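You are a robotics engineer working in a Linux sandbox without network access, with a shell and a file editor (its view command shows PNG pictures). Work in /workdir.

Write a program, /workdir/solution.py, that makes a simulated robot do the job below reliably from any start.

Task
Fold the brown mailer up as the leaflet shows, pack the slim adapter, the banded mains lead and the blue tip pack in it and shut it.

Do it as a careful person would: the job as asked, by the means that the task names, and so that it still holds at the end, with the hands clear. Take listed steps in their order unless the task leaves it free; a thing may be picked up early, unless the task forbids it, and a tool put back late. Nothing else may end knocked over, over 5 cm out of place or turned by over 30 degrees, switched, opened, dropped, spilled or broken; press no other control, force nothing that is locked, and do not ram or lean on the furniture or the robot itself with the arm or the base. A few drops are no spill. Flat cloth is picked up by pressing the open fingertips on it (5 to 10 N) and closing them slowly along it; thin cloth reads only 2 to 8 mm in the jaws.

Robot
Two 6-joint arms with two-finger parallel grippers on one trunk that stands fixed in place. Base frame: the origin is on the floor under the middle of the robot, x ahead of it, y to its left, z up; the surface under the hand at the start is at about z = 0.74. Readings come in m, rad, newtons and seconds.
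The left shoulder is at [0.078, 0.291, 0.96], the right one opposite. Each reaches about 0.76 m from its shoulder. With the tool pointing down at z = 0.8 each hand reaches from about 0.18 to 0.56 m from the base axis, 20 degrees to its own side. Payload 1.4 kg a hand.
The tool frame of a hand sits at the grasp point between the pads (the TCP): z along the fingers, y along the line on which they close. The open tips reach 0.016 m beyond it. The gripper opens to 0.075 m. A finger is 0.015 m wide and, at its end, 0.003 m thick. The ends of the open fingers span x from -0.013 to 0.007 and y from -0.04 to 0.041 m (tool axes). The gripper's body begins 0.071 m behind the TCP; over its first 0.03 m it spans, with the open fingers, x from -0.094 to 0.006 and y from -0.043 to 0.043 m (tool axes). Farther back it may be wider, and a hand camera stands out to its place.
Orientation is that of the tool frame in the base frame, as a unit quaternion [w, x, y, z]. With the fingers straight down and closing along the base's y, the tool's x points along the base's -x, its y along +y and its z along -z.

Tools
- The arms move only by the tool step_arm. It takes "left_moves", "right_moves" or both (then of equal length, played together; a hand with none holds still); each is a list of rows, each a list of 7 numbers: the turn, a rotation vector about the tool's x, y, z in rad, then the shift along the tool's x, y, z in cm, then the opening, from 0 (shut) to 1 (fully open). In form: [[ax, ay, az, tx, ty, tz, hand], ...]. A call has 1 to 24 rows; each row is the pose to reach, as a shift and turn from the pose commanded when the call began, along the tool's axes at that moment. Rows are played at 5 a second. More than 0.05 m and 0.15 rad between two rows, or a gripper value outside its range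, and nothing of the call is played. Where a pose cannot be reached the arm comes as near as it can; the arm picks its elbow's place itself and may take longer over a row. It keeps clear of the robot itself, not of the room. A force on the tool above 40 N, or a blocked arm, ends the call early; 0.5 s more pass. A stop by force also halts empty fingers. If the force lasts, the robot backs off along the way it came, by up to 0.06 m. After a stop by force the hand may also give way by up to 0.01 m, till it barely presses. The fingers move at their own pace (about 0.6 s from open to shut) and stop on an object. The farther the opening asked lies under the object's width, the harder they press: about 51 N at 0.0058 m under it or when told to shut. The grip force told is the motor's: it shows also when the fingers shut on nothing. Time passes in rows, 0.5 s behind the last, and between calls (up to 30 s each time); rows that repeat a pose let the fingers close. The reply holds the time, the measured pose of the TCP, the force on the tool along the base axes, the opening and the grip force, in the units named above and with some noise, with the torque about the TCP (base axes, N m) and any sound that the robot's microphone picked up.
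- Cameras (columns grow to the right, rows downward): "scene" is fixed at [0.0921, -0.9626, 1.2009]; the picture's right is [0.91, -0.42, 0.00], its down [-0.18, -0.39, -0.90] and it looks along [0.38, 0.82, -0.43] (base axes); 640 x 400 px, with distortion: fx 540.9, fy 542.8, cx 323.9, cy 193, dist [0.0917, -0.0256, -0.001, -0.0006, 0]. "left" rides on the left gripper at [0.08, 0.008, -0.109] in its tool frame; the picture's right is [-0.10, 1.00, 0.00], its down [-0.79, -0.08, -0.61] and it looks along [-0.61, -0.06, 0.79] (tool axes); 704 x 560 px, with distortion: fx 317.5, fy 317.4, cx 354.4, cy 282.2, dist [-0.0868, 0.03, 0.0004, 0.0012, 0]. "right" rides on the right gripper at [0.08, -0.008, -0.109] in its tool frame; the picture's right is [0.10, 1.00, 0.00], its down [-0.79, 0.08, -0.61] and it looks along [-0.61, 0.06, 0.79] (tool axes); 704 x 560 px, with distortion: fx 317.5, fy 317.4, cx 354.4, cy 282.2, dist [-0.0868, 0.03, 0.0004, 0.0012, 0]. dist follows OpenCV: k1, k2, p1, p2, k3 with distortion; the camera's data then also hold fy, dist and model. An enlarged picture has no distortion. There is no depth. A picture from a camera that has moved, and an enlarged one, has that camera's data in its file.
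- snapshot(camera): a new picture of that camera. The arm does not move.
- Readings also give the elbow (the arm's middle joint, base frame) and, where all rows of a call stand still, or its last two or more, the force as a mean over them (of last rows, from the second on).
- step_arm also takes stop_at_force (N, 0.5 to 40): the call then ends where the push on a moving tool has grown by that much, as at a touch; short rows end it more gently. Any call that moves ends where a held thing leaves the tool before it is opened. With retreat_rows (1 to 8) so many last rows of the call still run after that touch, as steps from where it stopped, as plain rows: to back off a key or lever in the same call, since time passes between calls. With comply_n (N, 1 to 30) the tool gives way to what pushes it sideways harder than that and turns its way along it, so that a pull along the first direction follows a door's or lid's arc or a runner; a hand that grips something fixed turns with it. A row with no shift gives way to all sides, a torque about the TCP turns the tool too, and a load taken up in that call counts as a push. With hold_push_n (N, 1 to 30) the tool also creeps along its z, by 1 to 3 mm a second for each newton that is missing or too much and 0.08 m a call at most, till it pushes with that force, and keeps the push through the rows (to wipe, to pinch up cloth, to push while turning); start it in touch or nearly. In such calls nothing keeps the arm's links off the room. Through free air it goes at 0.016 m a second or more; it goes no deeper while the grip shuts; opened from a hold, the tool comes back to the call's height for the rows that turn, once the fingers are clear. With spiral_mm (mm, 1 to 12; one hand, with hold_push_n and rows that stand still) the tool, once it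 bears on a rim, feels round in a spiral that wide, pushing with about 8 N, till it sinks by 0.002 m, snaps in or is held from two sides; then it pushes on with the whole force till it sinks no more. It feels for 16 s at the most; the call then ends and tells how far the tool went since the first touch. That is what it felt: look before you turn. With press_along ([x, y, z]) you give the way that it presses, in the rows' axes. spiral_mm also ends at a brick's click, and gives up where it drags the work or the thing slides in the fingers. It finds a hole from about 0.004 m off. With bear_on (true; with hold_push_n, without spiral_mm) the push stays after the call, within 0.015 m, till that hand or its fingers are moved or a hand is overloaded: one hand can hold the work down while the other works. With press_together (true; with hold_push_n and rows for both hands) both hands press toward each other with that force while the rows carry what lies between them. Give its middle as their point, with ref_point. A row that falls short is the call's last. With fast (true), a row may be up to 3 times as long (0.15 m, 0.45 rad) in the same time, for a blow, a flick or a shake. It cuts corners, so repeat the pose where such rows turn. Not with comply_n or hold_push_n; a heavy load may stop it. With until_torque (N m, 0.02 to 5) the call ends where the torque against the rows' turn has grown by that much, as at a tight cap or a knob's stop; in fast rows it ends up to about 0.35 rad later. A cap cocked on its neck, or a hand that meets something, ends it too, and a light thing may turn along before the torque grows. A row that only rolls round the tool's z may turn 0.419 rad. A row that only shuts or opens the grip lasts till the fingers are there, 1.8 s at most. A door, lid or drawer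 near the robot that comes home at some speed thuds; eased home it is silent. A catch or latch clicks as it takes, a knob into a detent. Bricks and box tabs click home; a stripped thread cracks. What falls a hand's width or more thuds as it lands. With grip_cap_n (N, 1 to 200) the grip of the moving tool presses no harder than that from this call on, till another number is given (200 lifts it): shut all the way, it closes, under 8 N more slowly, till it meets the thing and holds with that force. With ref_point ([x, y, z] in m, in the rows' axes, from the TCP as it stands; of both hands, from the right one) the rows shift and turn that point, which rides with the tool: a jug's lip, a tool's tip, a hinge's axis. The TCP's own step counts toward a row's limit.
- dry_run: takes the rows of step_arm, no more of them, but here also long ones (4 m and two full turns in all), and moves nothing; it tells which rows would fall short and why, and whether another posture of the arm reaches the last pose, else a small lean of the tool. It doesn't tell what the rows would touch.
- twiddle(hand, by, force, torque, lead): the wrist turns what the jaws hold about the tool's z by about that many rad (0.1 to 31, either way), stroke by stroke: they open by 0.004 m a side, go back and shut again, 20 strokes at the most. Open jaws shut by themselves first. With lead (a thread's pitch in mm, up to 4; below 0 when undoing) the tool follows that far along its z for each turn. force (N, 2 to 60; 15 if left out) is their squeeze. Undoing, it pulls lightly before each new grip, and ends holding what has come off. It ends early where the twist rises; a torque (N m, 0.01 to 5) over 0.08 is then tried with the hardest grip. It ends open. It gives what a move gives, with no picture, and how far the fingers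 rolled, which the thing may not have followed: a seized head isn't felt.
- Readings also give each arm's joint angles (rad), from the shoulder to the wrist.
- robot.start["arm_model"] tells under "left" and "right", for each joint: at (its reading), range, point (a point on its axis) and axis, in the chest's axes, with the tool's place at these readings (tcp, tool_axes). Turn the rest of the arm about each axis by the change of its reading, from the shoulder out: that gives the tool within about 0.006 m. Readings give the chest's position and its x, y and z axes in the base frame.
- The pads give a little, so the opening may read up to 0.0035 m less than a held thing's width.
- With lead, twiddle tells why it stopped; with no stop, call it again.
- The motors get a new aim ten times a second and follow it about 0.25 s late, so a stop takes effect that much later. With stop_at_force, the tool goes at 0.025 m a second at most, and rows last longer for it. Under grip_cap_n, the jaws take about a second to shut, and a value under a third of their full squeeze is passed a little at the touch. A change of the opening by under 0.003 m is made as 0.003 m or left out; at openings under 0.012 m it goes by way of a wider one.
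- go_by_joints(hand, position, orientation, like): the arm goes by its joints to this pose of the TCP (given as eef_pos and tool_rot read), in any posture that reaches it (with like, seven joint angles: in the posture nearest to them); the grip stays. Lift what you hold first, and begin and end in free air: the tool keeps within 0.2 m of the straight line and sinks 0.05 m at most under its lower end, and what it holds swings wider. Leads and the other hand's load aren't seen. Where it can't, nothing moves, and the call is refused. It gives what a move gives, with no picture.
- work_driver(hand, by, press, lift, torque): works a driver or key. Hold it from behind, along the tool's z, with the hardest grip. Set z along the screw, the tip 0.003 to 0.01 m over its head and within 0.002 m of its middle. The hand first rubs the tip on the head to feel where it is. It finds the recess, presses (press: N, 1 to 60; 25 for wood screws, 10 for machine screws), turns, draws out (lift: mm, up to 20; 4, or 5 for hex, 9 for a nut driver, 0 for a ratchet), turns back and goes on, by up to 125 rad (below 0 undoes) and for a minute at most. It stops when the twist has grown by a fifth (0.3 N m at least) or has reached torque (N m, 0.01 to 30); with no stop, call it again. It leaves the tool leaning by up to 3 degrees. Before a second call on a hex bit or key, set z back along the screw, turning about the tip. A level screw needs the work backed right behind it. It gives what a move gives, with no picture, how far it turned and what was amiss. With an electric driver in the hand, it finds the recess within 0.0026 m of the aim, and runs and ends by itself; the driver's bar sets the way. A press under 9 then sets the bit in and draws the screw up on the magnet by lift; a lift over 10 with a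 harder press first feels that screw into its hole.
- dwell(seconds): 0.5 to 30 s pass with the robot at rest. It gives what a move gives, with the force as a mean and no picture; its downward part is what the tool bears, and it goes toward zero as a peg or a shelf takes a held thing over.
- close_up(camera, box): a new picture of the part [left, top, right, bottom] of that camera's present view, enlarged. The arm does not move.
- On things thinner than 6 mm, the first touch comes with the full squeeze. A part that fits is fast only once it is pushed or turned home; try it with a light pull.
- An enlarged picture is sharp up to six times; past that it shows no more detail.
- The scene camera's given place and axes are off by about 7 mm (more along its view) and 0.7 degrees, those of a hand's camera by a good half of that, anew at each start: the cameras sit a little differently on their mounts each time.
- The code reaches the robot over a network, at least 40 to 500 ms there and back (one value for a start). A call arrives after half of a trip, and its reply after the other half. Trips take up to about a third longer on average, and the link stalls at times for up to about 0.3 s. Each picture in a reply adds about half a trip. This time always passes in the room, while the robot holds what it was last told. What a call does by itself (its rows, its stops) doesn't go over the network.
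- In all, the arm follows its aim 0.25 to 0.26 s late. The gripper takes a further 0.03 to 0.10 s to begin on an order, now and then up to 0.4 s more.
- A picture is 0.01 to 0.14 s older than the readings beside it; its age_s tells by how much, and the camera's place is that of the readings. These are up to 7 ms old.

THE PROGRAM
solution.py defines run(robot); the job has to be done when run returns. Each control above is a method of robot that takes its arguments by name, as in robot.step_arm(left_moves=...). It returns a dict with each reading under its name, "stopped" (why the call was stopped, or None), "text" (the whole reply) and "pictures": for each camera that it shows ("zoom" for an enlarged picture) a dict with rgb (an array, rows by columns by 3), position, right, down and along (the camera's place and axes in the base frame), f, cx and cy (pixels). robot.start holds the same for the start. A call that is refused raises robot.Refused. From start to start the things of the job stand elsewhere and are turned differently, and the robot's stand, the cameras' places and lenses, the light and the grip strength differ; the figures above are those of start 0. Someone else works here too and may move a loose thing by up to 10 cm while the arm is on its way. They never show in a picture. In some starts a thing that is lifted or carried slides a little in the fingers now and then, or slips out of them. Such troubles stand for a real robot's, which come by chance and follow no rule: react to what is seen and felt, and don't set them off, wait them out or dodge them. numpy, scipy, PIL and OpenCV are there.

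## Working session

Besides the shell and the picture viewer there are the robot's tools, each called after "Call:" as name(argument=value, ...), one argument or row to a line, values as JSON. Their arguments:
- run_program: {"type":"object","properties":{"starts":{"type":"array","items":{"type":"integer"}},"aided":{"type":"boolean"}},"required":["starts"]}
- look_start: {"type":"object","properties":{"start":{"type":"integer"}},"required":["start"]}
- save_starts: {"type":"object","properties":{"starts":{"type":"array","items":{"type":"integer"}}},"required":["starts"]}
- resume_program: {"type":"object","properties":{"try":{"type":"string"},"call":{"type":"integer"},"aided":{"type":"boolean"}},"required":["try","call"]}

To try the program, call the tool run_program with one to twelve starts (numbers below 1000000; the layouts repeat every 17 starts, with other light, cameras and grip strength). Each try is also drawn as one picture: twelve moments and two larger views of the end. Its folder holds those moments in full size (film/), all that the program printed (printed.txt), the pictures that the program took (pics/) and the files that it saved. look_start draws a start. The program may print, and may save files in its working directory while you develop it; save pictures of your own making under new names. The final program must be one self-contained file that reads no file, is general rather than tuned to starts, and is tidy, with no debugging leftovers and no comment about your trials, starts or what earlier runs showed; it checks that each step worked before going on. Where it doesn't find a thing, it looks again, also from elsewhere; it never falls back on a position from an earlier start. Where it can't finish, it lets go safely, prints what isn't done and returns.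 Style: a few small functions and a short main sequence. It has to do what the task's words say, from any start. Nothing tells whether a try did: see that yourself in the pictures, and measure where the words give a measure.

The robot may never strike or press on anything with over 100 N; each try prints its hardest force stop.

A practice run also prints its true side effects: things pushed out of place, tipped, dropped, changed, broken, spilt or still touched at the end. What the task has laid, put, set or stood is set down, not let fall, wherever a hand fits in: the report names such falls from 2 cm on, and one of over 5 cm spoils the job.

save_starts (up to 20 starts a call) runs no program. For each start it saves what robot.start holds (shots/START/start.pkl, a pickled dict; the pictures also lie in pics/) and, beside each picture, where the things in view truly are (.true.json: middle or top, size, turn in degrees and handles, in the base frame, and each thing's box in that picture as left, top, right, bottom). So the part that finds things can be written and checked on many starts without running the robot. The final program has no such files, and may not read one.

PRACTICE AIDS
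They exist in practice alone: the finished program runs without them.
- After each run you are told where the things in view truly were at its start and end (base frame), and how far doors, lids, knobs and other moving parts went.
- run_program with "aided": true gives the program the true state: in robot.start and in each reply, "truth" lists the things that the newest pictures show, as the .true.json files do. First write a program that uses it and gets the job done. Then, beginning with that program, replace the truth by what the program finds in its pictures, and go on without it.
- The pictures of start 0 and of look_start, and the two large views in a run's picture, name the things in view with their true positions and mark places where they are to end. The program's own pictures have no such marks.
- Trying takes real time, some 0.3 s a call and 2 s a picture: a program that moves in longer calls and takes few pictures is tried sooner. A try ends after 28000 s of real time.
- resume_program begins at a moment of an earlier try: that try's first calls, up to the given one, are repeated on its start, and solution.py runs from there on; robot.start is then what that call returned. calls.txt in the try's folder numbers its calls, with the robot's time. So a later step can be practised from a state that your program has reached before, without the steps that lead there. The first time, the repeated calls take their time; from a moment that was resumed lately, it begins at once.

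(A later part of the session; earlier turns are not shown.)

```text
truly, parts that move: brown mailer left inner wall turns from 90 (shut) to 0 (open) degrees: 0 at the start, 0 to 103.2 on the way, 91.9 at the end; brown mailer left wall top turns from 90 (shut) to 0 (open) degrees: 0 at the start, -0.9 to 99.1 on the way, 87.5 at the end; brown mailer right outer wall turns from 90 (shut) to 0 (open) degrees: 0 at the start, -0.1 to 90.4 on the way, 89.6 at the end; brown mailer left outer wall turns from 90 (shut) to 0 (open) degrees: 0 at the start, -0.1 to 90.4 on the way, 89.6 at the end; brown mailer back wall turns from 90 (shut) to 0 (open) degrees: -0 at the start, -0.1 to 91.1 on the way, 91 at the end; brown mailer right back ear turns from 90 (shut) to 0 (open) degrees: 0 at the start, -0.1 to 172 on the way, 89.6 at the end; brown mailer right wall top turns from 90 (shut) to 0 (open) degrees: 0 at the start, -1.1 to 99.4 on the way, 91.4 at the end; brown mailer front wall turns from 90 (shut) to 0 (open) degrees: 0 at the start, 0 to 160.7 on the way, 89.3 at the end
The mailer is folded, packed and shut.

start 45: the program ran to its end; ended at 942 s after 546 calls; force stops 0; side effects: none; picture: runs/139_start45/film.png
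truly, at the start (base frame, m): brown mailer middle [0.439, -0.039, 0.741], turned -54.0 degrees; slim adapter middle [0.465, 0.253, 0.753], turned -102.0 degrees; brown mailer inside top [0.442, -0.036, 0.743], turned -54.0 degrees; banded mains lead middle [0.601, 0.313, 0.749], turned -100.0 degrees; blue tip pack middle [0.418, -0.324, 0.749], turned -166.0 degrees; brown mailer front wall middle [0.359, -0.096, 0.741], turned to 0.0 degrees (shut 90.0, open 0.0); brown mailer left front ear middle [0.285, 0.009, 0.741], turned to -0.0 degrees (shut 90.0, open 0.0); brown mailer right front ear middle [0.436, -0.2, 0.741], turned to -0.0 degrees (shut 90.0, open 0.0); brown mailer left outer wall middle [0.358, 0.073, 0.741], turned to 0.0 degrees (shut 90.0, open 0.0); brown mailer left wall top middle [0.336, 0.103, 0.741], turned to 0.0 degrees (shut 90.0, open 0.0); brown mailer right outer wall middle [0.519, -0.15, 0.741], turned to 0.0 degrees (shut 90.0, open 0.0); brown mailer back wall middle [0.518, 0.019, 0.741], turned to -0.0 degrees (shut 90.0, open 0.0); brown mailer left inner wall middle [0.314, 0.133, 0.741], turned to 0.0 degrees (shut 90.0, open 0.0); brown mailer right wall top middle [0.541, -0.18, 0.741], turned to 0.0 degrees (shut 90.0, open 0.0); brown mailer left back ear middle [0.441, 0.122, 0.741], turned to 0.0 degrees (shut 90.0, open 0.0); tape measure middle [0.495, 0.475, 0.773], turned -20.0 degrees
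truly, at the end (base frame, m): brown mailer right wall top middle [0.392, -0.109, 0.81], turned to 87.9 degrees (shut 90.0, open 0.0); brown mailer left wall top middle [0.396, 0.091, 0.81], turned to 89.0 degrees (shut 90.0, open 0.0); brown mailer right front ear middle [0.356, -0.108, 0.775], turned to 89.6 degrees (shut 90.0, open 0.0); brown mailer right outer wall middle [0.392, -0.113, 0.776], turned to 89.6 degrees (shut 90.0, open 0.0); brown mailer right lid wing middle [0.393, -0.099, 0.782], turned to 93.7 degrees (shut 90.0, open 0.0); brown mailer right inner wall middle [0.392, -0.105, 0.776], turned to 91.5 degrees (shut 90.0, open 0.0); brown mailer left front ear middle [0.361, 0.092, 0.775], turned to 89.6 degrees (shut 90.0, open 0.0); brown mailer left outer wall middle [0.396, 0.094, 0.776], turned to 89.6 degrees (shut 90.0, open 0.0); brown mailer left lid wing middle [0.397, 0.081, 0.782], turned to 93.5 degrees (shut 90.0, open 0.0); brown mailer left inner wall middle [0.396, 0.087, 0.776], turned to 90.4 degrees (shut 90.0, open 0.0); brown mailer lid middle [0.395, -0.009, 0.807], turned to 91.5 degrees (shut 90.0, open 0.0); brown mailer front wall middle [0.33, -0.008, 0.775], turned to 89.3 degrees (shut 90.0, open 0.0); brown mailer tuck flap middle [0.333, -0.008, 0.774], turned to 88.1 degrees (shut 90.0, open 0.0); brown mailer back wall middle [0.458, -0.011, 0.776], turned to 90.6 degrees (shut 90.0, open 0.0); tape measure middle [0.495, 0.475, 0.773], turned -20.0 degrees; sticky notes middle [0.69, 0.34, 0.765], turned -104.0 degrees
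truly, parts that move: brown mailer front wall turns from 90 (shut) to 0 (open) degrees: 0 at the start, 0 to 161 on the way, 89.3 at the end; brown mailer left front ear turns from 90 (shut) to 0 (open) degrees: -0 at the start, -77 to 162.4 on the way, 89.6 at the end; brown mailer right front ear turns from 90 (shut) to 0 (open) degrees: -0 at the start, -77 to 161 on the way, 89.6 at the end; brown mailer left outer wall turns from 90 (shut) to 0 (open) degrees: 0 at the start, -0.1 to 90.4 on the way, 89.6 at the end; brown mailer left wall top turns from 90 (shut) to 0 (open) degrees: 0 at the start, -1.3 to 99.5 on the way, 89 at the end; brown mailer right outer wall turns from 90 (shut) to 0 (open) degrees: 0 at the start, -0.1 to 90.4 on the way, 89.6 at the end; brown mailer back wall turns from 90 (shut) to 0 (open) degrees: -0 at the start, -0.1 to 91.1 on the way, 90.6 at the end; brown mailer left inner wall turns from 90 (shut) to 0 (open) degrees: 0 at the start, 0 to 107.8 on the way, 90.4 at the end
fold_side: left hand out of reach, approached as far as the arm can: row 1 (row 1: the arm can't take that pose from this posture; short by 0.0 m and 0.087 rad)
The mailer is folded, packed and shut.

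start 46: the program ran to its end; ended at 1085 s after 523 calls; force stops 0; side effects: none; picture: runs/139_start46/film.png
truly, at the start (base frame, m): brown mailer middle [0.41, -0.018, 0.741], turned -91.0 degrees; slim adapter middle [0.405, 0.388, 0.753], turned -8.0 degrees; brown mailer inside top [0.414, -0.018, 0.743], turned -91.0 degrees; banded mains lead middle [0.444, 0.283, 0.749], turned -155.0 degrees; blue tip pack middle [0.465, -0.458, 0.749], turned 119.0 degrees; brown mailer right front ear middle [0.312, -0.146, 0.741], turned to -0.0 degrees (shut 90.0, open 0.0); brown mailer right outer wall middle [0.409, -0.156, 0.741], turned to 0.0 degrees (shut 90.0, open 0.0); brown mailer right wall top middle [0.408, -0.193, 0.741], turned to 0.0 degrees (shut 90.0, open 0.0); brown mailer right inner wall middle [0.408, -0.23, 0.741], turned to 0.0 degrees (shut 90.0, open 0.0); brown mailer left inner wall middle [0.413, 0.193, 0.741], turned to 0.0 degrees (shut 90.0, open 0.0); brown mailer left wall top middle [0.412, 0.156, 0.741], turned to 0.0 degrees (shut 90.0, open 0.0); brown mailer left front ear middle [0.315, 0.111, 0.741], turned to -0.0 degrees (shut 90.0, open 0.0); brown mailer left outer wall middle [0.412, 0.119, 0.741], turned to 0.0 degrees (shut 90.0, open 0.0); brown mailer right back ear middle [0.506, -0.148, 0.741], turned to 0.0 degrees (shut 90.0, open 0.0); brown mailer front wall middle [0.313, -0.017, 0.741], turned to 0.0 degrees (shut 90.0, open 0.0); brown mailer back wall middle [0.509, -0.02, 0.741], turned to -0.0 degrees (shut 90.0, open 0.0)
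truly, at the end (base frame, m): brown mailer right wall top middle [0.386, -0.11, 0.81], turned to 90.2 degrees (shut 90.0, open 0.0); brown mailer left wall top middle [0.394, 0.09, 0.809], turned to 90.4 degrees (shut 90.0, open 0.0); brown mailer right front ear middle [0.35, -0.108, 0.775], turned to 89.6 degrees (shut 90.0, open 0.0); brown mailer left front ear middle [0.358, 0.092, 0.775], turned to 89.6 degrees (shut 90.0, open 0.0); brown mailer right lid wing middle [0.387, -0.101, 0.782], turned to 90.7 degrees (shut 90.0, open 0.0); brown mailer right outer wall middle [0.385, -0.113, 0.776], turned to 89.6 degrees (shut 90.0, open 0.0); brown mailer left lid wing middle [0.395, 0.082, 0.782], turned to 90.3 degrees (shut 90.0, open 0.0); brown mailer left outer wall middle [0.394, 0.094, 0.776], turned to 89.6 degrees (shut 90.0, open 0.0); brown mailer right inner wall middle [0.386, -0.106, 0.776], turned to 89.2 degrees (shut 90.0, open 0.0); brown mailer left inner wall middle [0.394, 0.087, 0.776], turned to 89.0 degrees (shut 90.0, open 0.0); brown mailer lid middle [0.391, -0.01, 0.807], turned to 91.5 degrees (shut 90.0, open 0.0); brown mailer front wall middle [0.325, -0.007, 0.775], turned to 89.3 degrees (shut 90.0, open 0.0); brown mailer tuck flap middle [0.329, -0.007, 0.774], turned to 88.1 degrees (shut 90.0, open 0.0); brown mailer back wall middle [0.453, -0.012, 0.776], turned to 90.7 degrees (shut 90.0, open 0.0); tape measure middle [0.445, 0.525, 0.773], turned -20.0 degrees; sticky notes middle [0.64, 0.39, 0.765], turned -104.0 degrees
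truly, parts that move: brown mailer right front ear turns from 90 (shut) to 0 (open) degrees: -0 at the start, -78 to 162.7 on the way, 89.6 at the end; brown mailer right outer wall turns from 90 (shut) to 0 (open) degrees: 0 at the start, -0.1 to 90.4 on the way, 89.6 at the end; brown mailer right wall top turns from 90 (shut) to 0 (open) degrees: 0 at the start, -0.9 to 99 on the way, 90.2 at the end; brown mailer right inner wall turns from 90 (shut) to 0 (open) degrees: 0 at the start, 0 to 110.6 on the way, 89.2 at the end; brown mailer left inner wall turns from 90 (shut) to 0 (open) degrees: 0 at the start, 0 to 111.6 on the way, 89 at the end; brown mailer left wall top turns from 90 (shut) to 0 (open) degrees: 0 at the start, 0 to 99 on the way, 90.4 at the end; brown mailer left front ear turns from 90 (shut) to 0 (open) degrees: -0 at the start, -78 to 163.3 on the way, 89.6 at the end; brown mailer left outer wall turns from 90 (shut) to 0 (open) degrees: 0 at the start, -0.2 to 90.4 on the way, 89.6 at the end
The mailer is folded, packed and shut.

start 47: the program ran to its end; ended at 849 s after 527 calls; force stops 0; side effects: none; picture: runs/139_start47/film.png
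truly, at the start (base frame, m): brown mailer middle [0.297, -0.024, 0.741], turned -91.0 degrees; slim adapter middle [0.302, 0.319, 0.753], turned 126.0 degrees; brown mailer inside top [0.301, -0.024, 0.743], turned -91.0 degrees; banded mains lead middle [0.508, 0.231, 0.749], turned 143.0 degrees; blue tip pack middle [0.233, -0.38, 0.749], turned -117.0 degrees; brown mailer right outer wall middle [0.295, -0.162, 0.741], turned to 0.0 degrees (shut 90.0, open 0.0); brown mailer right back ear middle [0.392, -0.154, 0.741], turned to 0.0 degrees (shut 90.0, open 0.0); brown mailer back wall middle [0.395, -0.025, 0.741], turned to -0.0 degrees (shut 90.0, open 0.0); brown mailer right wall top middle [0.295, -0.199, 0.741], turned to 0.0 degrees (shut 90.0, open 0.0); brown mailer right front ear middle [0.199, -0.152, 0.741], turned to -0.0 degrees (shut 90.0, open 0.0); brown mailer front wall middle [0.199, -0.023, 0.741], turned to 0.0 degrees (shut 90.0, open 0.0); brown mailer right inner wall middle [0.295, -0.236, 0.741], turned to 0.0 degrees (shut 90.0, open 0.0); brown mailer left inner wall middle [0.299, 0.187, 0.741], turned to 0.0 degrees (shut 90.0, open 0.0); brown mailer left wall top middle [0.299, 0.151, 0.741], turned to 0.0 degrees (shut 90.0, open 0.0); brown mailer right lid wing middle [0.491, -0.144, 0.741], turned to 0.0 degrees (shut 90.0, open 0.0); brown mailer left outer wall middle [0.298, 0.113, 0.741], turned to 0.0 degrees (shut 90.0, open 0.0)
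truly, at the end (base frame, m): brown mailer right wall top middle [0.361, -0.032, 0.81], turned to 87.2 degrees (shut 90.0, open 0.0); brown mailer left wall top middle [0.366, 0.168, 0.81], turned to 87.8 degrees (shut 90.0, open 0.0); brown mailer right front ear middle [0.326, -0.031, 0.775], turned to 89.6 degrees (shut 90.0, open 0.0); brown mailer right lid wing middle [0.362, -0.023, 0.782], turned to 93.4 degrees (shut 90.0, open 0.0); brown mailer right outer wall middle [0.361, -0.036, 0.776], turned to 89.6 degrees (shut 90.0, open 0.0); brown mailer right inner wall middle [0.361, -0.028, 0.776], turned to 92.2 degrees (shut 90.0, open 0.0); brown mailer left front ear middle [0.33, 0.169, 0.775], turned to 89.6 degrees (shut 90.0, open 0.0); brown mailer left outer wall middle [0.366, 0.171, 0.776], turned to 89.6 degrees (shut 90.0, open 0.0); brown mailer left lid wing middle [0.366, 0.158, 0.782], turned to 93.2 degrees (shut 90.0, open 0.0); brown mailer left inner wall middle [0.366, 0.164, 0.776], turned to 91.6 degrees (shut 90.0, open 0.0); brown mailer lid middle [0.364, 0.068, 0.807], turned to 91.2 degrees (shut 90.0, open 0.0); brown mailer front wall middle [0.299, 0.069, 0.775], turned to 89.3 degrees (shut 90.0, open 0.0); brown mailer tuck flap middle [0.302, 0.069, 0.774], turned to 88.5 degrees (shut 90.0, open 0.0); brown mailer back wall middle [0.427, 0.066, 0.776], turned to 91.0 degrees (shut 90.0, open 0.0); tape measure middle [0.395, 0.526, 0.773], turned -22.0 degrees; sticky notes middle [0.59, 0.39, 0.765], turned -104.0 degrees
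truly, parts that move: brown mailer right outer wall turns from 90 (shut) to 0 (open) degrees: 0 at the start, -0.1 to 90.4 on the way, 89.6 at the end; brown mailer right back ear turns from 90 (shut) to 0 (open) degrees: 0 at the start, -0.1 to 172 on the way, 89.6 at the end; brown mailer back wall turns from 90 (shut) to 0 (open) degrees: -0 at the start, -0.3 to 91.1 on the way, 91 at the end; brown mailer right wall top turns from 90 (shut) to 0 (open) degrees: 0 at the start, -1.1 to 94.7 on the way, 87.2 at the end; brown mailer right front ear turns from 90 (shut) to 0 (open) degrees: -0 at the start, -70.5 to 163.8 on the way, 89.6 at the end; brown mailer front wall turns from 90 (shut) to 0 (open) degrees: 0 at the start, 0 to 159.7 on the way, 89.3 at the end; brown mailer right inner wall turns from 90 (shut) to 0 (open) degrees: 0 at the start, 0 to 108.2 on the way, 92.2 at the end; brown mailer left inner wall turns from 90 (shut) to 0 (open) degrees: 0 at the start, 0 to 109.2 on the way, 91.6 at the end
The mailer is folded, packed and shut.

start 48: the program ran to its end; ended at 1106 s after 540 calls; force stops 0; side effects: none; picture: runs/139_start48/film.png
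truly, at the start (base frame, m): brown mailer middle [0.412, 0.002, 0.741], turned -98.0 degrees; slim adapter middle [0.333, 0.317, 0.753], turned -158.0 degrees; brown mailer inside top [0.416, 0.001, 0.743], turned -98.0 degrees; banded mains lead middle [0.585, 0.225, 0.749], turned 165.0 degrees; blue tip pack middle [0.345, -0.379, 0.749], turned 79.0 degrees; brown mailer right wall top middle [0.389, -0.172, 0.741], turned to 0.0 degrees (shut 90.0, open 0.0); brown mailer right outer wall middle [0.394, -0.135, 0.741], turned to 0.0 degrees (shut 90.0, open 0.0); brown mailer left front ear middle [0.333, 0.142, 0.741], turned to -0.0 degrees (shut 90.0, open 0.0); brown mailer right inner wall middle [0.384, -0.208, 0.741], turned to 0.0 degrees (shut 90.0, open 0.0); brown mailer left wall top middle [0.436, 0.175, 0.741], turned to 0.0 degrees (shut 90.0, open 0.0); brown mailer left outer wall middle [0.43, 0.138, 0.741], turned to 0.0 degrees (shut 90.0, open 0.0); brown mailer right front ear middle [0.299, -0.113, 0.741], turned to -0.0 degrees (shut 90.0, open 0.0); brown mailer left inner wall middle [0.44, 0.211, 0.741], turned to 0.0 degrees (shut 90.0, open 0.0); brown mailer right back ear middle [0.491, -0.139, 0.741], turned to 0.0 degrees (shut 90.0, open 0.0); brown mailer front wall middle [0.315, 0.015, 0.741], turned to 0.0 degrees (shut 90.0, open 0.0); brown mailer left back ear middle [0.525, 0.116, 0.741], turned to 0.0 degrees (shut 90.0, open 0.0)
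truly, at the end (base frame, m): brown mailer right wall top middle [0.381, -0.068, 0.809], turned to 92.0 degrees (shut 90.0, open 0.0); brown mailer left wall top middle [0.391, 0.132, 0.81], turned to 87.2 degrees (shut 90.0, open 0.0); brown mailer right front ear middle [0.345, -0.066, 0.775], turned to 89.6 degrees (shut 90.0, open 0.0); brown mailer left front ear middle [0.355, 0.134, 0.775], turned to 89.6 degrees (shut 90.0, open 0.0); brown mailer right outer wall middle [0.381, -0.071, 0.776], turned to 89.6 degrees (shut 90.0, open 0.0); brown mailer right lid wing middle [0.382, -0.058, 0.782], turned to 94.6 degrees (shut 90.0, open 0.0); brown mailer left outer wall middle [0.391, 0.135, 0.776], turned to 89.6 degrees (shut 90.0, open 0.0); brown mailer right inner wall middle [0.381, -0.064, 0.776], turned to 87.4 degrees (shut 90.0, open 0.0); brown mailer left lid wing middle [0.391, 0.122, 0.782], turned to 94.3 degrees (shut 90.0, open 0.0); brown mailer left inner wall middle [0.39, 0.128, 0.776], turned to 92.2 degrees (shut 90.0, open 0.0); brown mailer lid middle [0.387, 0.032, 0.807], turned to 91.5 degrees (shut 90.0, open 0.0); brown mailer front wall middle [0.321, 0.035, 0.775], turned to 89.3 degrees (shut 90.0, open 0.0); brown mailer tuck flap middle [0.325, 0.035, 0.774], turned to 88.1 degrees (shut 90.0, open 0.0); brown mailer back wall middle [0.449, 0.029, 0.776], turned to 90.6 degrees (shut 90.0, open 0.0); sticky notes middle [0.59, 0.39, 0.765], turned -104.0 degrees; sticky notes middle [0.59, 0.39, 0.755], turned -94.0 degrees
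truly, parts that move: brown mailer right wall top turns from 90 (shut) to 0 (open) degrees: 0 at the start, -1 to 99.4 on the way, 92 at the end; brown mailer right outer wall turns from 90 (shut) to 0 (open) degrees: 0 at the start, -0.1 to 90.4 on the way, 89.6 at the end; brown mailer left front ear turns from 90 (shut) to 0 (open) degrees: -0 at the start, -76.4 to 162.4 on the way, 89.6 at the end; brown mailer right inner wall turns from 90 (shut) to 0 (open) degrees: 0 at the start, 0 to 106.7 on the way, 87.4 at the end; brown mailer left wall top turns from 90 (shut) to 0 (open) degrees: 0 at the start, -1.4 to 99.1 on the way, 87.2 at the end; brown mailer left outer wall turns from 90 (shut) to 0 (open) degrees: 0 at the start, -0.1 to 90.4 on the way, 89.6 at the end; brown mailer right front ear turns from 90 (shut) to 0 (open) degrees: -0 at the start, -76.4 to 162.7 on the way, 89.6 at the end; brown mailer left inner wall turns from 90 (shut) to 0 (open) degrees: 0 at the start, 0 to 103 on the way, 92.2 at the end
park: stopped in row 6 (left hand): the held thing left the tool; the commanded pose is now the measured one
The mailer is folded, packed and shut.

start 49: the program ran to its end; ended at 910 s after 537 calls; force stops 1, the hardest at 40 N; side effects: none; picture: runs/139_start49/film.png
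truly, at the start (base frame, m): brown mailer middle [0.364, 0.13, 0.741], turned -119.0 degrees; slim adapter middle [0.307, 0.48, 0.753], turned -176.0 degrees; brown mailer inside top [0.367, 0.128, 0.743], turned -119.0 degrees; banded mains lead middle [0.466, 0.464, 0.749], turned 108.0 degrees; blue tip pack middle [0.368, -0.137, 0.749], turned 19.0 degrees; brown mailer right front ear middle [0.217, 0.064, 0.741], turned to -0.0 degrees (shut 90.0, open 0.0); brown mailer right outer wall middle [0.297, 0.009, 0.741], turned to 0.0 degrees (shut 90.0, open 0.0); brown mailer right wall top middle [0.279, -0.023, 0.741], turned to 0.0 degrees (shut 90.0, open 0.0); brown mailer right inner wall middle [0.261, -0.056, 0.741], turned to 0.0 degrees (shut 90.0, open 0.0); brown mailer front wall middle [0.278, 0.177, 0.741], turned to 0.0 degrees (shut 90.0, open 0.0); brown mailer right back ear middle [0.386, -0.03, 0.741], turned to 0.0 degrees (shut 90.0, open 0.0); brown mailer left front ear middle [0.341, 0.289, 0.741], turned to -0.0 degrees (shut 90.0, open 0.0); brown mailer back wall middle [0.45, 0.082, 0.741], turned to -0.0 degrees (shut 90.0, open 0.0); brown mailer left wall top middle [0.448, 0.283, 0.741], turned to 0.0 degrees (shut 90.0, open 0.0); brown mailer left outer wall middle [0.43, 0.25, 0.741], turned to 0.0 degrees (shut 90.0, open 0.0); brown mailer right lid wing middle [0.478, -0.067, 0.741], turned to 0.0 degrees (shut 90.0, open 0.0)
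truly, at the end (base frame, m): brown mailer left wall top middle [0.365, 0.191, 0.809], turned to 91.1 degrees (shut 90.0, open 0.0); brown mailer right wall top middle [0.358, -0.009, 0.81], turned to 89.3 degrees (shut 90.0, open 0.0); brown mailer left front ear middle [0.329, 0.192, 0.775], turned to 89.6 degrees (shut 90.0, open 0.0); brown mailer left lid wing middle [0.365, 0.181, 0.782], turned to 94.2 degrees (shut 90.0, open 0.0); brown mailer left outer wall middle [0.365, 0.195, 0.776], turned to 89.6 degrees (shut 90.0, open 0.0); brown mailer left inner wall middle [0.365, 0.187, 0.776], turned to 88.3 degrees (shut 90.0, open 0.0); brown mailer right front ear middle [0.323, -0.008, 0.775], turned to 89.6 degrees (shut 90.0, open 0.0); brown mailer right outer wall middle [0.358, -0.012, 0.776], turned to 89.6 degrees (shut 90.0, open 0.0); brown mailer right lid wing middle [0.359, 0.001, 0.782], turned to 94.3 degrees (shut 90.0, open 0.0); brown mailer right inner wall middle [0.358, -0.005, 0.776], turned to 90.1 degrees (shut 90.0, open 0.0); brown mailer lid middle [0.362, 0.091, 0.807], turned to 91.2 degrees (shut 90.0, open 0.0); brown mailer front wall middle [0.297, 0.093, 0.775], turned to 89.3 degrees (shut 90.0, open 0.0); brown mailer tuck flap middle [0.3, 0.093, 0.774], turned to 88.4 degrees (shut 90.0, open 0.0); brown mailer back wall middle [0.425, 0.089, 0.776], turned to 90.9 degrees (shut 90.0, open 0.0); leaflet middle [0.675, -0.308, 0.873], turned -86.0 degrees; tape measure middle [0.445, 0.625, 0.773], turned -20.0 degrees
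truly, parts that move: brown mailer right front ear turns from 90 (shut) to 0 (open) degrees: -0 at the start, -76.2 to 161.9 on the way, 89.6 at the end; brown mailer right outer wall turns from 90 (shut) to 0 (open) degrees: 0 at the start, -0.1 to 90.4 on the way, 89.6 at the end; brown mailer right wall top turns from 90 (shut) to 0 (open) degrees: 0 at the start, -1.3 to 98.8 on the way, 89.3 at the end; brown mailer right inner wall turns from 90 (shut) to 0 (open) degrees: 0 at the start, 0 to 111.5 on the way, 90.1 at the end; brown mailer front wall turns from 90 (shut) to 0 (open) degrees: 0 at the start, 0 to 160.8 on the way, 89.3 at the end; brown mailer right back ear turns from 90 (shut) to 0 (open) degrees: 0 at the start, -0.1 to 172 on the way, 89.6 at the end; brown mailer left front ear turns from 90 (shut) to 0 (open) degrees: -0 at the start, -76.2 to 160.9 on the way, 89.6 at the end; brown mailer back wall turns from 90 (shut) to 0 (open) degrees: -0 at the start, -0.2 to 91.1 on the way, 90.9 at the end
fold_back_ear: stopped in row 6 (right hand): the force on the tool passed its limit at 40 N (the readings are from after the stop); the commanded pose is now the measured one
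The mailer is folded, packed and shut.

start 50: the program ran to its end; ended at 986 s after 530 calls; force stops 1, the hardest at 40 N; side effects: none; picture: runs/139_start50/film.png
truly, at the start (base frame, m): brown mailer middle [0.239, 0.024, 0.741], turned -89.0 degrees; slim adapter middle [0.406, 0.391, 0.753], turned 133.0 degrees; brown mailer inside top [0.243, 0.024, 0.743], turned -89.0 degrees; banded mains lead middle [0.566, 0.18, 0.749], turned -178.0 degrees; blue tip pack middle [0.362, -0.246, 0.749], turned 77.0 degrees; brown mailer right outer wall middle [0.242, -0.113, 0.741], turned to 0.0 degrees (shut 90.0, open 0.0); brown mailer back wall middle [0.337, 0.026, 0.741], turned to -0.0 degrees (shut 90.0, open 0.0); brown mailer right back ear middle [0.339, -0.103, 0.741], turned to 0.0 degrees (shut 90.0, open 0.0); brown mailer left back ear middle [0.333, 0.155, 0.741], turned to 0.0 degrees (shut 90.0, open 0.0); brown mailer right wall top middle [0.243, -0.151, 0.741], turned to 0.0 degrees (shut 90.0, open 0.0); brown mailer left lid wing middle [0.432, 0.146, 0.741], turned to 0.0 degrees (shut 90.0, open 0.0); brown mailer left inner wall middle [0.235, 0.236, 0.741], turned to 0.0 degrees (shut 90.0, open 0.0); brown mailer left wall top middle [0.235, 0.199, 0.741], turned to 0.0 degrees (shut 90.0, open 0.0); brown mailer front wall middle [0.141, 0.022, 0.741], turned to 0.0 degrees (shut 90.0, open 0.0); brown mailer right front ear middle [0.145, -0.107, 0.741], turned to -0.0 degrees (shut 90.0, open 0.0); brown mailer right inner wall middle [0.244, -0.187, 0.741], turned to 0.0 degrees (shut 90.0, open 0.0)
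truly, at the end (base frame, m): brown mailer left wall top middle [0.387, 0.106, 0.81], turned to 84.9 degrees (shut 90.0, open 0.0); brown mailer right wall top middle [0.375, -0.094, 0.809], turned to 90.6 degrees (shut 90.0, open 0.0); brown mailer left front ear middle [0.352, 0.108, 0.775], turned to 89.6 degrees (shut 90.0, open 0.0); brown mailer right outer wall middle [0.375, -0.097, 0.776], turned to 89.6 degrees (shut 90.0, open 0.0); brown mailer left lid wing middle [0.387, 0.096, 0.782], turned to 94.1 degrees (shut 90.0, open 0.0); brown mailer left outer wall middle [0.387, 0.109, 0.776], turned to 89.6 degrees (shut 90.0, open 0.0); brown mailer right lid wing middle [0.377, -0.084, 0.782], turned to 94.7 degrees (shut 90.0, open 0.0); brown mailer right front ear middle [0.34, -0.092, 0.775], turned to 89.6 degrees (shut 90.0, open 0.0); brown mailer left inner wall middle [0.387, 0.102, 0.777], turned to 94.5 degrees (shut 90.0, open 0.0); brown mailer right inner wall middle [0.376, -0.09, 0.776], turned to 88.8 degrees (shut 90.0, open 0.0); brown mailer lid middle [0.382, 0.006, 0.807], turned to 91.5 degrees (shut 90.0, open 0.0); brown mailer front wall middle [0.317, 0.01, 0.775], turned to 89.3 degrees (shut 90.0, open 0.0); brown mailer tuck flap middle [0.32, 0.01, 0.774], turned to 88.1 degrees (shut 90.0, open 0.0); brown mailer back wall middle [0.445, 0.002, 0.776], turned to 90.6 degrees (shut 90.0, open 0.0); leaflet middle [0.634, -0.388, 0.873], turned -92.0 degrees; sticky notes middle [0.59, 0.44, 0.765], turned -104.0 degrees
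truly, parts that move: brown mailer right outer wall turns from 90 (shut) to 0 (open) degrees: 0 at the start, -0.1 to 90.4 on the way, 89.6 at the end; brown mailer back wall turns from 90 (shut) to 0 (open) degrees: -0 at the start, -0.1 to 91.1 on the way, 90.6 at the end; brown mailer right back ear turns from 90 (shut) to 0 (open) degrees: 0 at the start, -0.1 to 172 on the way, 89.6 at the end; brown mailer left back ear turns from 90 (shut) to 0 (open) degrees: 0 at the start, -0.1 to 172 on the way, 89.6 at the end; brown mailer right wall top turns from 90 (shut) to 0 (open) degrees: 0 at the start, -0.5 to 99.2 on the way, 90.6 at the end; brown mailer left lid wing turns from 90 (shut) to 0 (open) degrees: 0 at the start, 0 to 172 on the way, 94.1 at the end; brown mailer left inner wall turns from 90 (shut) to 0 (open) degrees: 0 at the start, 0 to 110.1 on the way, 94.5 at the end; brown mailer left wall top turns from 90 (shut) to 0 (open) degrees: 0 at the start, -1.2 to 99.2 on the way, 84.9 at the end
raise_front: stopped in row 4 (right hand): the force on the tool passed its limit at 40 N (the readings are from after the stop); the commanded pose is now the measured one
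pack: stopped in row 1 (right hand): the held thing left the tool; the commanded pose is now the measured one
The mailer is folded, packed and shut.

start 51: the program ran to its end; ended at 376 s after 210 calls; force stops 0; side effects: none; picture: runs/139_start51/film.png
truly, at the start (base frame, m): brown mailer middle [0.366, -0.027, 0.741], turned -78.0 degrees; slim adapter middle [0.411, 0.278, 0.753], turned -7.0 degrees; brown mailer inside top [0.37, -0.026, 0.743], turned -78.0 degrees; banded mains lead middle [0.544, 0.354, 0.749], turned -165.0 degrees; blue tip pack middle [0.369, -0.336, 0.749], turned -59.0 degrees; brown mailer right outer wall middle [0.395, -0.161, 0.741], turned to 0.0 degrees (shut 90.0, open 0.0); brown mailer right wall top middle [0.403, -0.197, 0.741], turned to 0.0 degrees (shut 90.0, open 0.0); brown mailer right front ear middle [0.299, -0.173, 0.741], turned to -0.0 degrees (shut 90.0, open 0.0); brown mailer right inner wall middle [0.411, -0.233, 0.741], turned to 0.0 degrees (shut 90.0, open 0.0); brown mailer left inner wall middle [0.321, 0.18, 0.741], turned to 0.0 degrees (shut 90.0, open 0.0); brown mailer left wall top middle [0.328, 0.144, 0.741], turned to 0.0 degrees (shut 90.0, open 0.0); brown mailer right back ear middle [0.488, -0.132, 0.741], turned to 0.0 degrees (shut 90.0, open 0.0); brown mailer left outer wall middle [0.336, 0.108, 0.741], turned to 0.0 degrees (shut 90.0, open 0.0); brown mailer front wall middle [0.27, -0.047, 0.741], turned to 0.0 degrees (shut 90.0, open 0.0); brown mailer left back ear middle [0.433, 0.12, 0.741], turned to 0.0 degrees (shut 90.0, open 0.0); brown mailer back wall middle [0.462, -0.006, 0.741], turned to -0.0 degrees (shut 90.0, open 0.0)
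truly, at the end (base frame, m): brown mailer middle [0.362, 0.042, 0.742], turned -91.0 degrees; slim adapter middle [0.357, 0.454, 0.753], turned -3.0 degrees; brown mailer inside top [0.366, 0.042, 0.743], turned -91.0 degrees; banded mains lead middle [0.544, 0.354, 0.749], turned -165.0 degrees; blue tip pack middle [0.383, -0.498, 0.749], turned -92.0 degrees; brown mailer right inner wall middle [0.358, -0.169, 0.75], turned to 14.9 degrees (shut 90.0, open 0.0); brown mailer right wall top middle [0.359, -0.133, 0.742], turned to -0.7 degrees (shut 90.0, open 0.0); brown mailer right outer wall middle [0.36, -0.096, 0.742], turned to 0.1 degrees (shut 90.0, open 0.0); brown mailer left inner wall middle [0.366, 0.252, 0.75], turned to 13.7 degrees (shut 90.0, open 0.0); brown mailer left wall top middle [0.365, 0.216, 0.742], turned to -0.3 degrees (shut 90.0, open 0.0); brown mailer left outer wall middle [0.364, 0.179, 0.742], turned to 0.2 degrees (shut 90.0, open 0.0); brown mailer right front ear middle [0.263, -0.085, 0.742], turned to 0.1 degrees (shut 90.0, open 0.0); brown mailer left front ear middle [0.268, 0.172, 0.742], turned to 0.0 degrees (shut 90.0, open 0.0); brown mailer right back ear middle [0.456, -0.087, 0.751], turned to 18.1 degrees (shut 90.0, open 0.0); brown mailer left back ear middle [0.461, 0.167, 0.751], turned to 19.4 degrees (shut 90.0, open 0.0); brown mailer front wall middle [0.264, 0.043, 0.741], turned to 0.0 degrees (shut 90.0, open 0.0)
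truly, parts that move: brown mailer right outer wall turns from 90 (shut) to 0 (open) degrees: 0 at the start, -0.1 to 0.3 on the way, 0.1 at the end; brown mailer right wall top turns from 90 (shut) to 0 (open) degrees: 0 at the start, -1.2 to 1.9 on the way, -0.7 at the end; brown mailer right front ear turns from 90 (shut) to 0 (open) degrees: -0 at the start, -0 to 0.1 on the way, 0.1 at the end; brown mailer right inner wall turns from 90 (shut) to 0 (open) degrees: 0 at the start, 0 to 41 on the way, 14.9 at the end; brown mailer left inner wall turns from 90 (shut) to 0 (open) degrees: 0 at the start, 0 to 38.6 on the way, 13.7 at the end; brown mailer left wall top turns from 90 (shut) to 0 (open) degrees: 0 at the start, -0.3 to 5.3 on the way, -0.3 at the end; brown mailer right back ear turns from 90 (shut) to 0 (open) degrees: 0 at the start, 0 to 46 on the way, 18.1 at the end; brown mailer left outer wall turns from 90 (shut) to 0 (open) degrees: 0 at the start, -0.1 to 0.2 on the way, 0.2 at the end
Stopped because the step "prise front" would not work. The mailer is not folded, not packed, not shut.
```

```bash
cd /workdir; ls; ls src; wc -l src/* solution.py; ls runs | tail -15
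```

```text
dev
pics
runs
shots
solution.py
src
start0
a_base.py
b_arm.py
c_card.py
d_vision.py
e_things.py
e_track.py
f_setup.py
g_pack.py
h_fold.py
i_lid.py
z_cell.py
    82 src/a_base.py
   259 src/b_arm.py
    63 src/c_card.py
   246 src/d_vision.py
   132 src/e_things.py
    95 src/e_track.py
   119 src/f_setup.py
   198 src/g_pack.py
   297 src/h_fold.py
   142 src/i_lid.py
   128 src/z_cell.py
  1765 solution.py
  3526 total
136_start40
136_start41
137_start34
137_start39
138_start34
139_start42
139_start43
139_start44
139_start45
139_start46
139_start47
139_start48
139_start49
139_start50
139_start51
```

```bash
cd /workdir; ls runs/139_start51; ls runs/139_start51/pics | head -80; cat runs/139_start51/printed.txt; cat runs/139_start51/calls.txt | tail -80 | cut -c1-220
```

```text
calls.txt
film
film.png
pics
printed.txt
solution.py
000_left.json
000_left.png
000_right.json
000_right.png
000_scene.json
000_scene.png
002_left.json
002_left.png
003_right.json
003_right.png
008_left.json
008_left.png
009_right.json
009_right.png
011_left.json
011_left.png
012_right.json
012_right.png
015_left.json
015_left.png
016_right.json
016_right.png
020_left.json
020_left.png
023_left.json
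023_left.png
025_left.json
025_left.png
035_left.json
035_left.png
041_right.json
041_right.png
043_right.json
043_right.png
045_right.json
045_right.png
056_right.json
056_right.png
072_left.json
072_left.png
073_right.json
073_right.png
076_left.json
076_left.png
077_right.json
077_right.png
079_left.json
079_left.png
080_right.json
080_right.png
083_left.json
083_left.png
084_right.json
084_right.png
086_left.json
086_left.png
087_right.json
087_right.png
102_left.json
102_left.png
103_right.json
103_right.png
105_left.json
105_left.png
106_right.json
106_right.png
108_left.json
108_left.png
110_right.json
110_right.png
112_left.json
112_left.png
113_right.json
113_right.png
115_left.json
115_left.png
116_right.json
116_right.png
128_left.json
128_left.png
Stopped because the step "prise front" would not work. The mailer is not folded, not packed, not shut.
131 220.1 s step_arm
132 223.2 s step_arm
133 224.2 s step_arm
134 226.4 s step_arm
135 228.3 s step_arm
136 228.5 s snapshot
137 228.8 s snapshot
138 232.6 s step_arm
139 234.3 s step_arm
140 235.6 s step_arm
141 238.8 s step_arm
142 241.8 s step_arm
143 242.9 s step_arm
144 245.2 s step_arm
145 247.4 s step_arm
146 247.6 s snapshot
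147 247.9 s snapshot
148 251.4 s step_arm
149 253.1 s step_arm
150 254.6 s step_arm
151 257.7 s step_arm
152 261.3 s step_arm
153 262.6 s step_arm
154 264.9 s step_arm
155 267.0 s step_arm
156 267.1 s snapshot
157 267.4 s snapshot
158 272.1 s step_arm
159 273.8 s step_arm
160 275.1 s step_arm
161 278.2 s step_arm
162 280.9 s step_arm
163 282.5 s step_arm
164 284.8 s step_arm
165 288.1 s step_arm
166 288.3 s snapshot
167 288.6 s snapshot
168 292.7 s step_arm
169 294.4 s step_arm
170 295.7 s step_arm
171 298.8 s step_arm
172 301.5 s step_arm
173 302.6 s step_arm
174 304.9 s step_arm
175 308.3 s step_arm
176 308.4 s snapshot
177 308.7 s snapshot
178 312.8 s step_arm
179 314.5 s step_arm
180 315.8 s step_arm
181 318.9 s step_arm
182 322.1 s step_arm
183 323.7 s step_arm
184 326.0 s step_arm
185 329.3 s step_arm
186 329.5 s snapshot
187 329.8 s snapshot
188 334.2 s step_arm
189 335.9 s step_arm
190 337.2 s step_arm
191 340.3 s step_arm
192 343.0 s step_arm
193 344.1 s step_arm
194 346.4 s step_arm
195 349.8 s step_arm
196 350.0 s snapshot
197 350.3 s snapshot
198 354.7 s step_arm
199 356.4 s step_arm
200 357.8 s step_arm
201 361.0 s step_arm
202 363.7 s step_arm
203 365.0 s step_arm
204 367.3 s step_arm
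205 370.6 s step_arm
206 370.8 s snapshot
207 371.1 s snapshot
208 373.1 s step_arm
209 374.4 s step_arm
210 375.5 s step_arm
```

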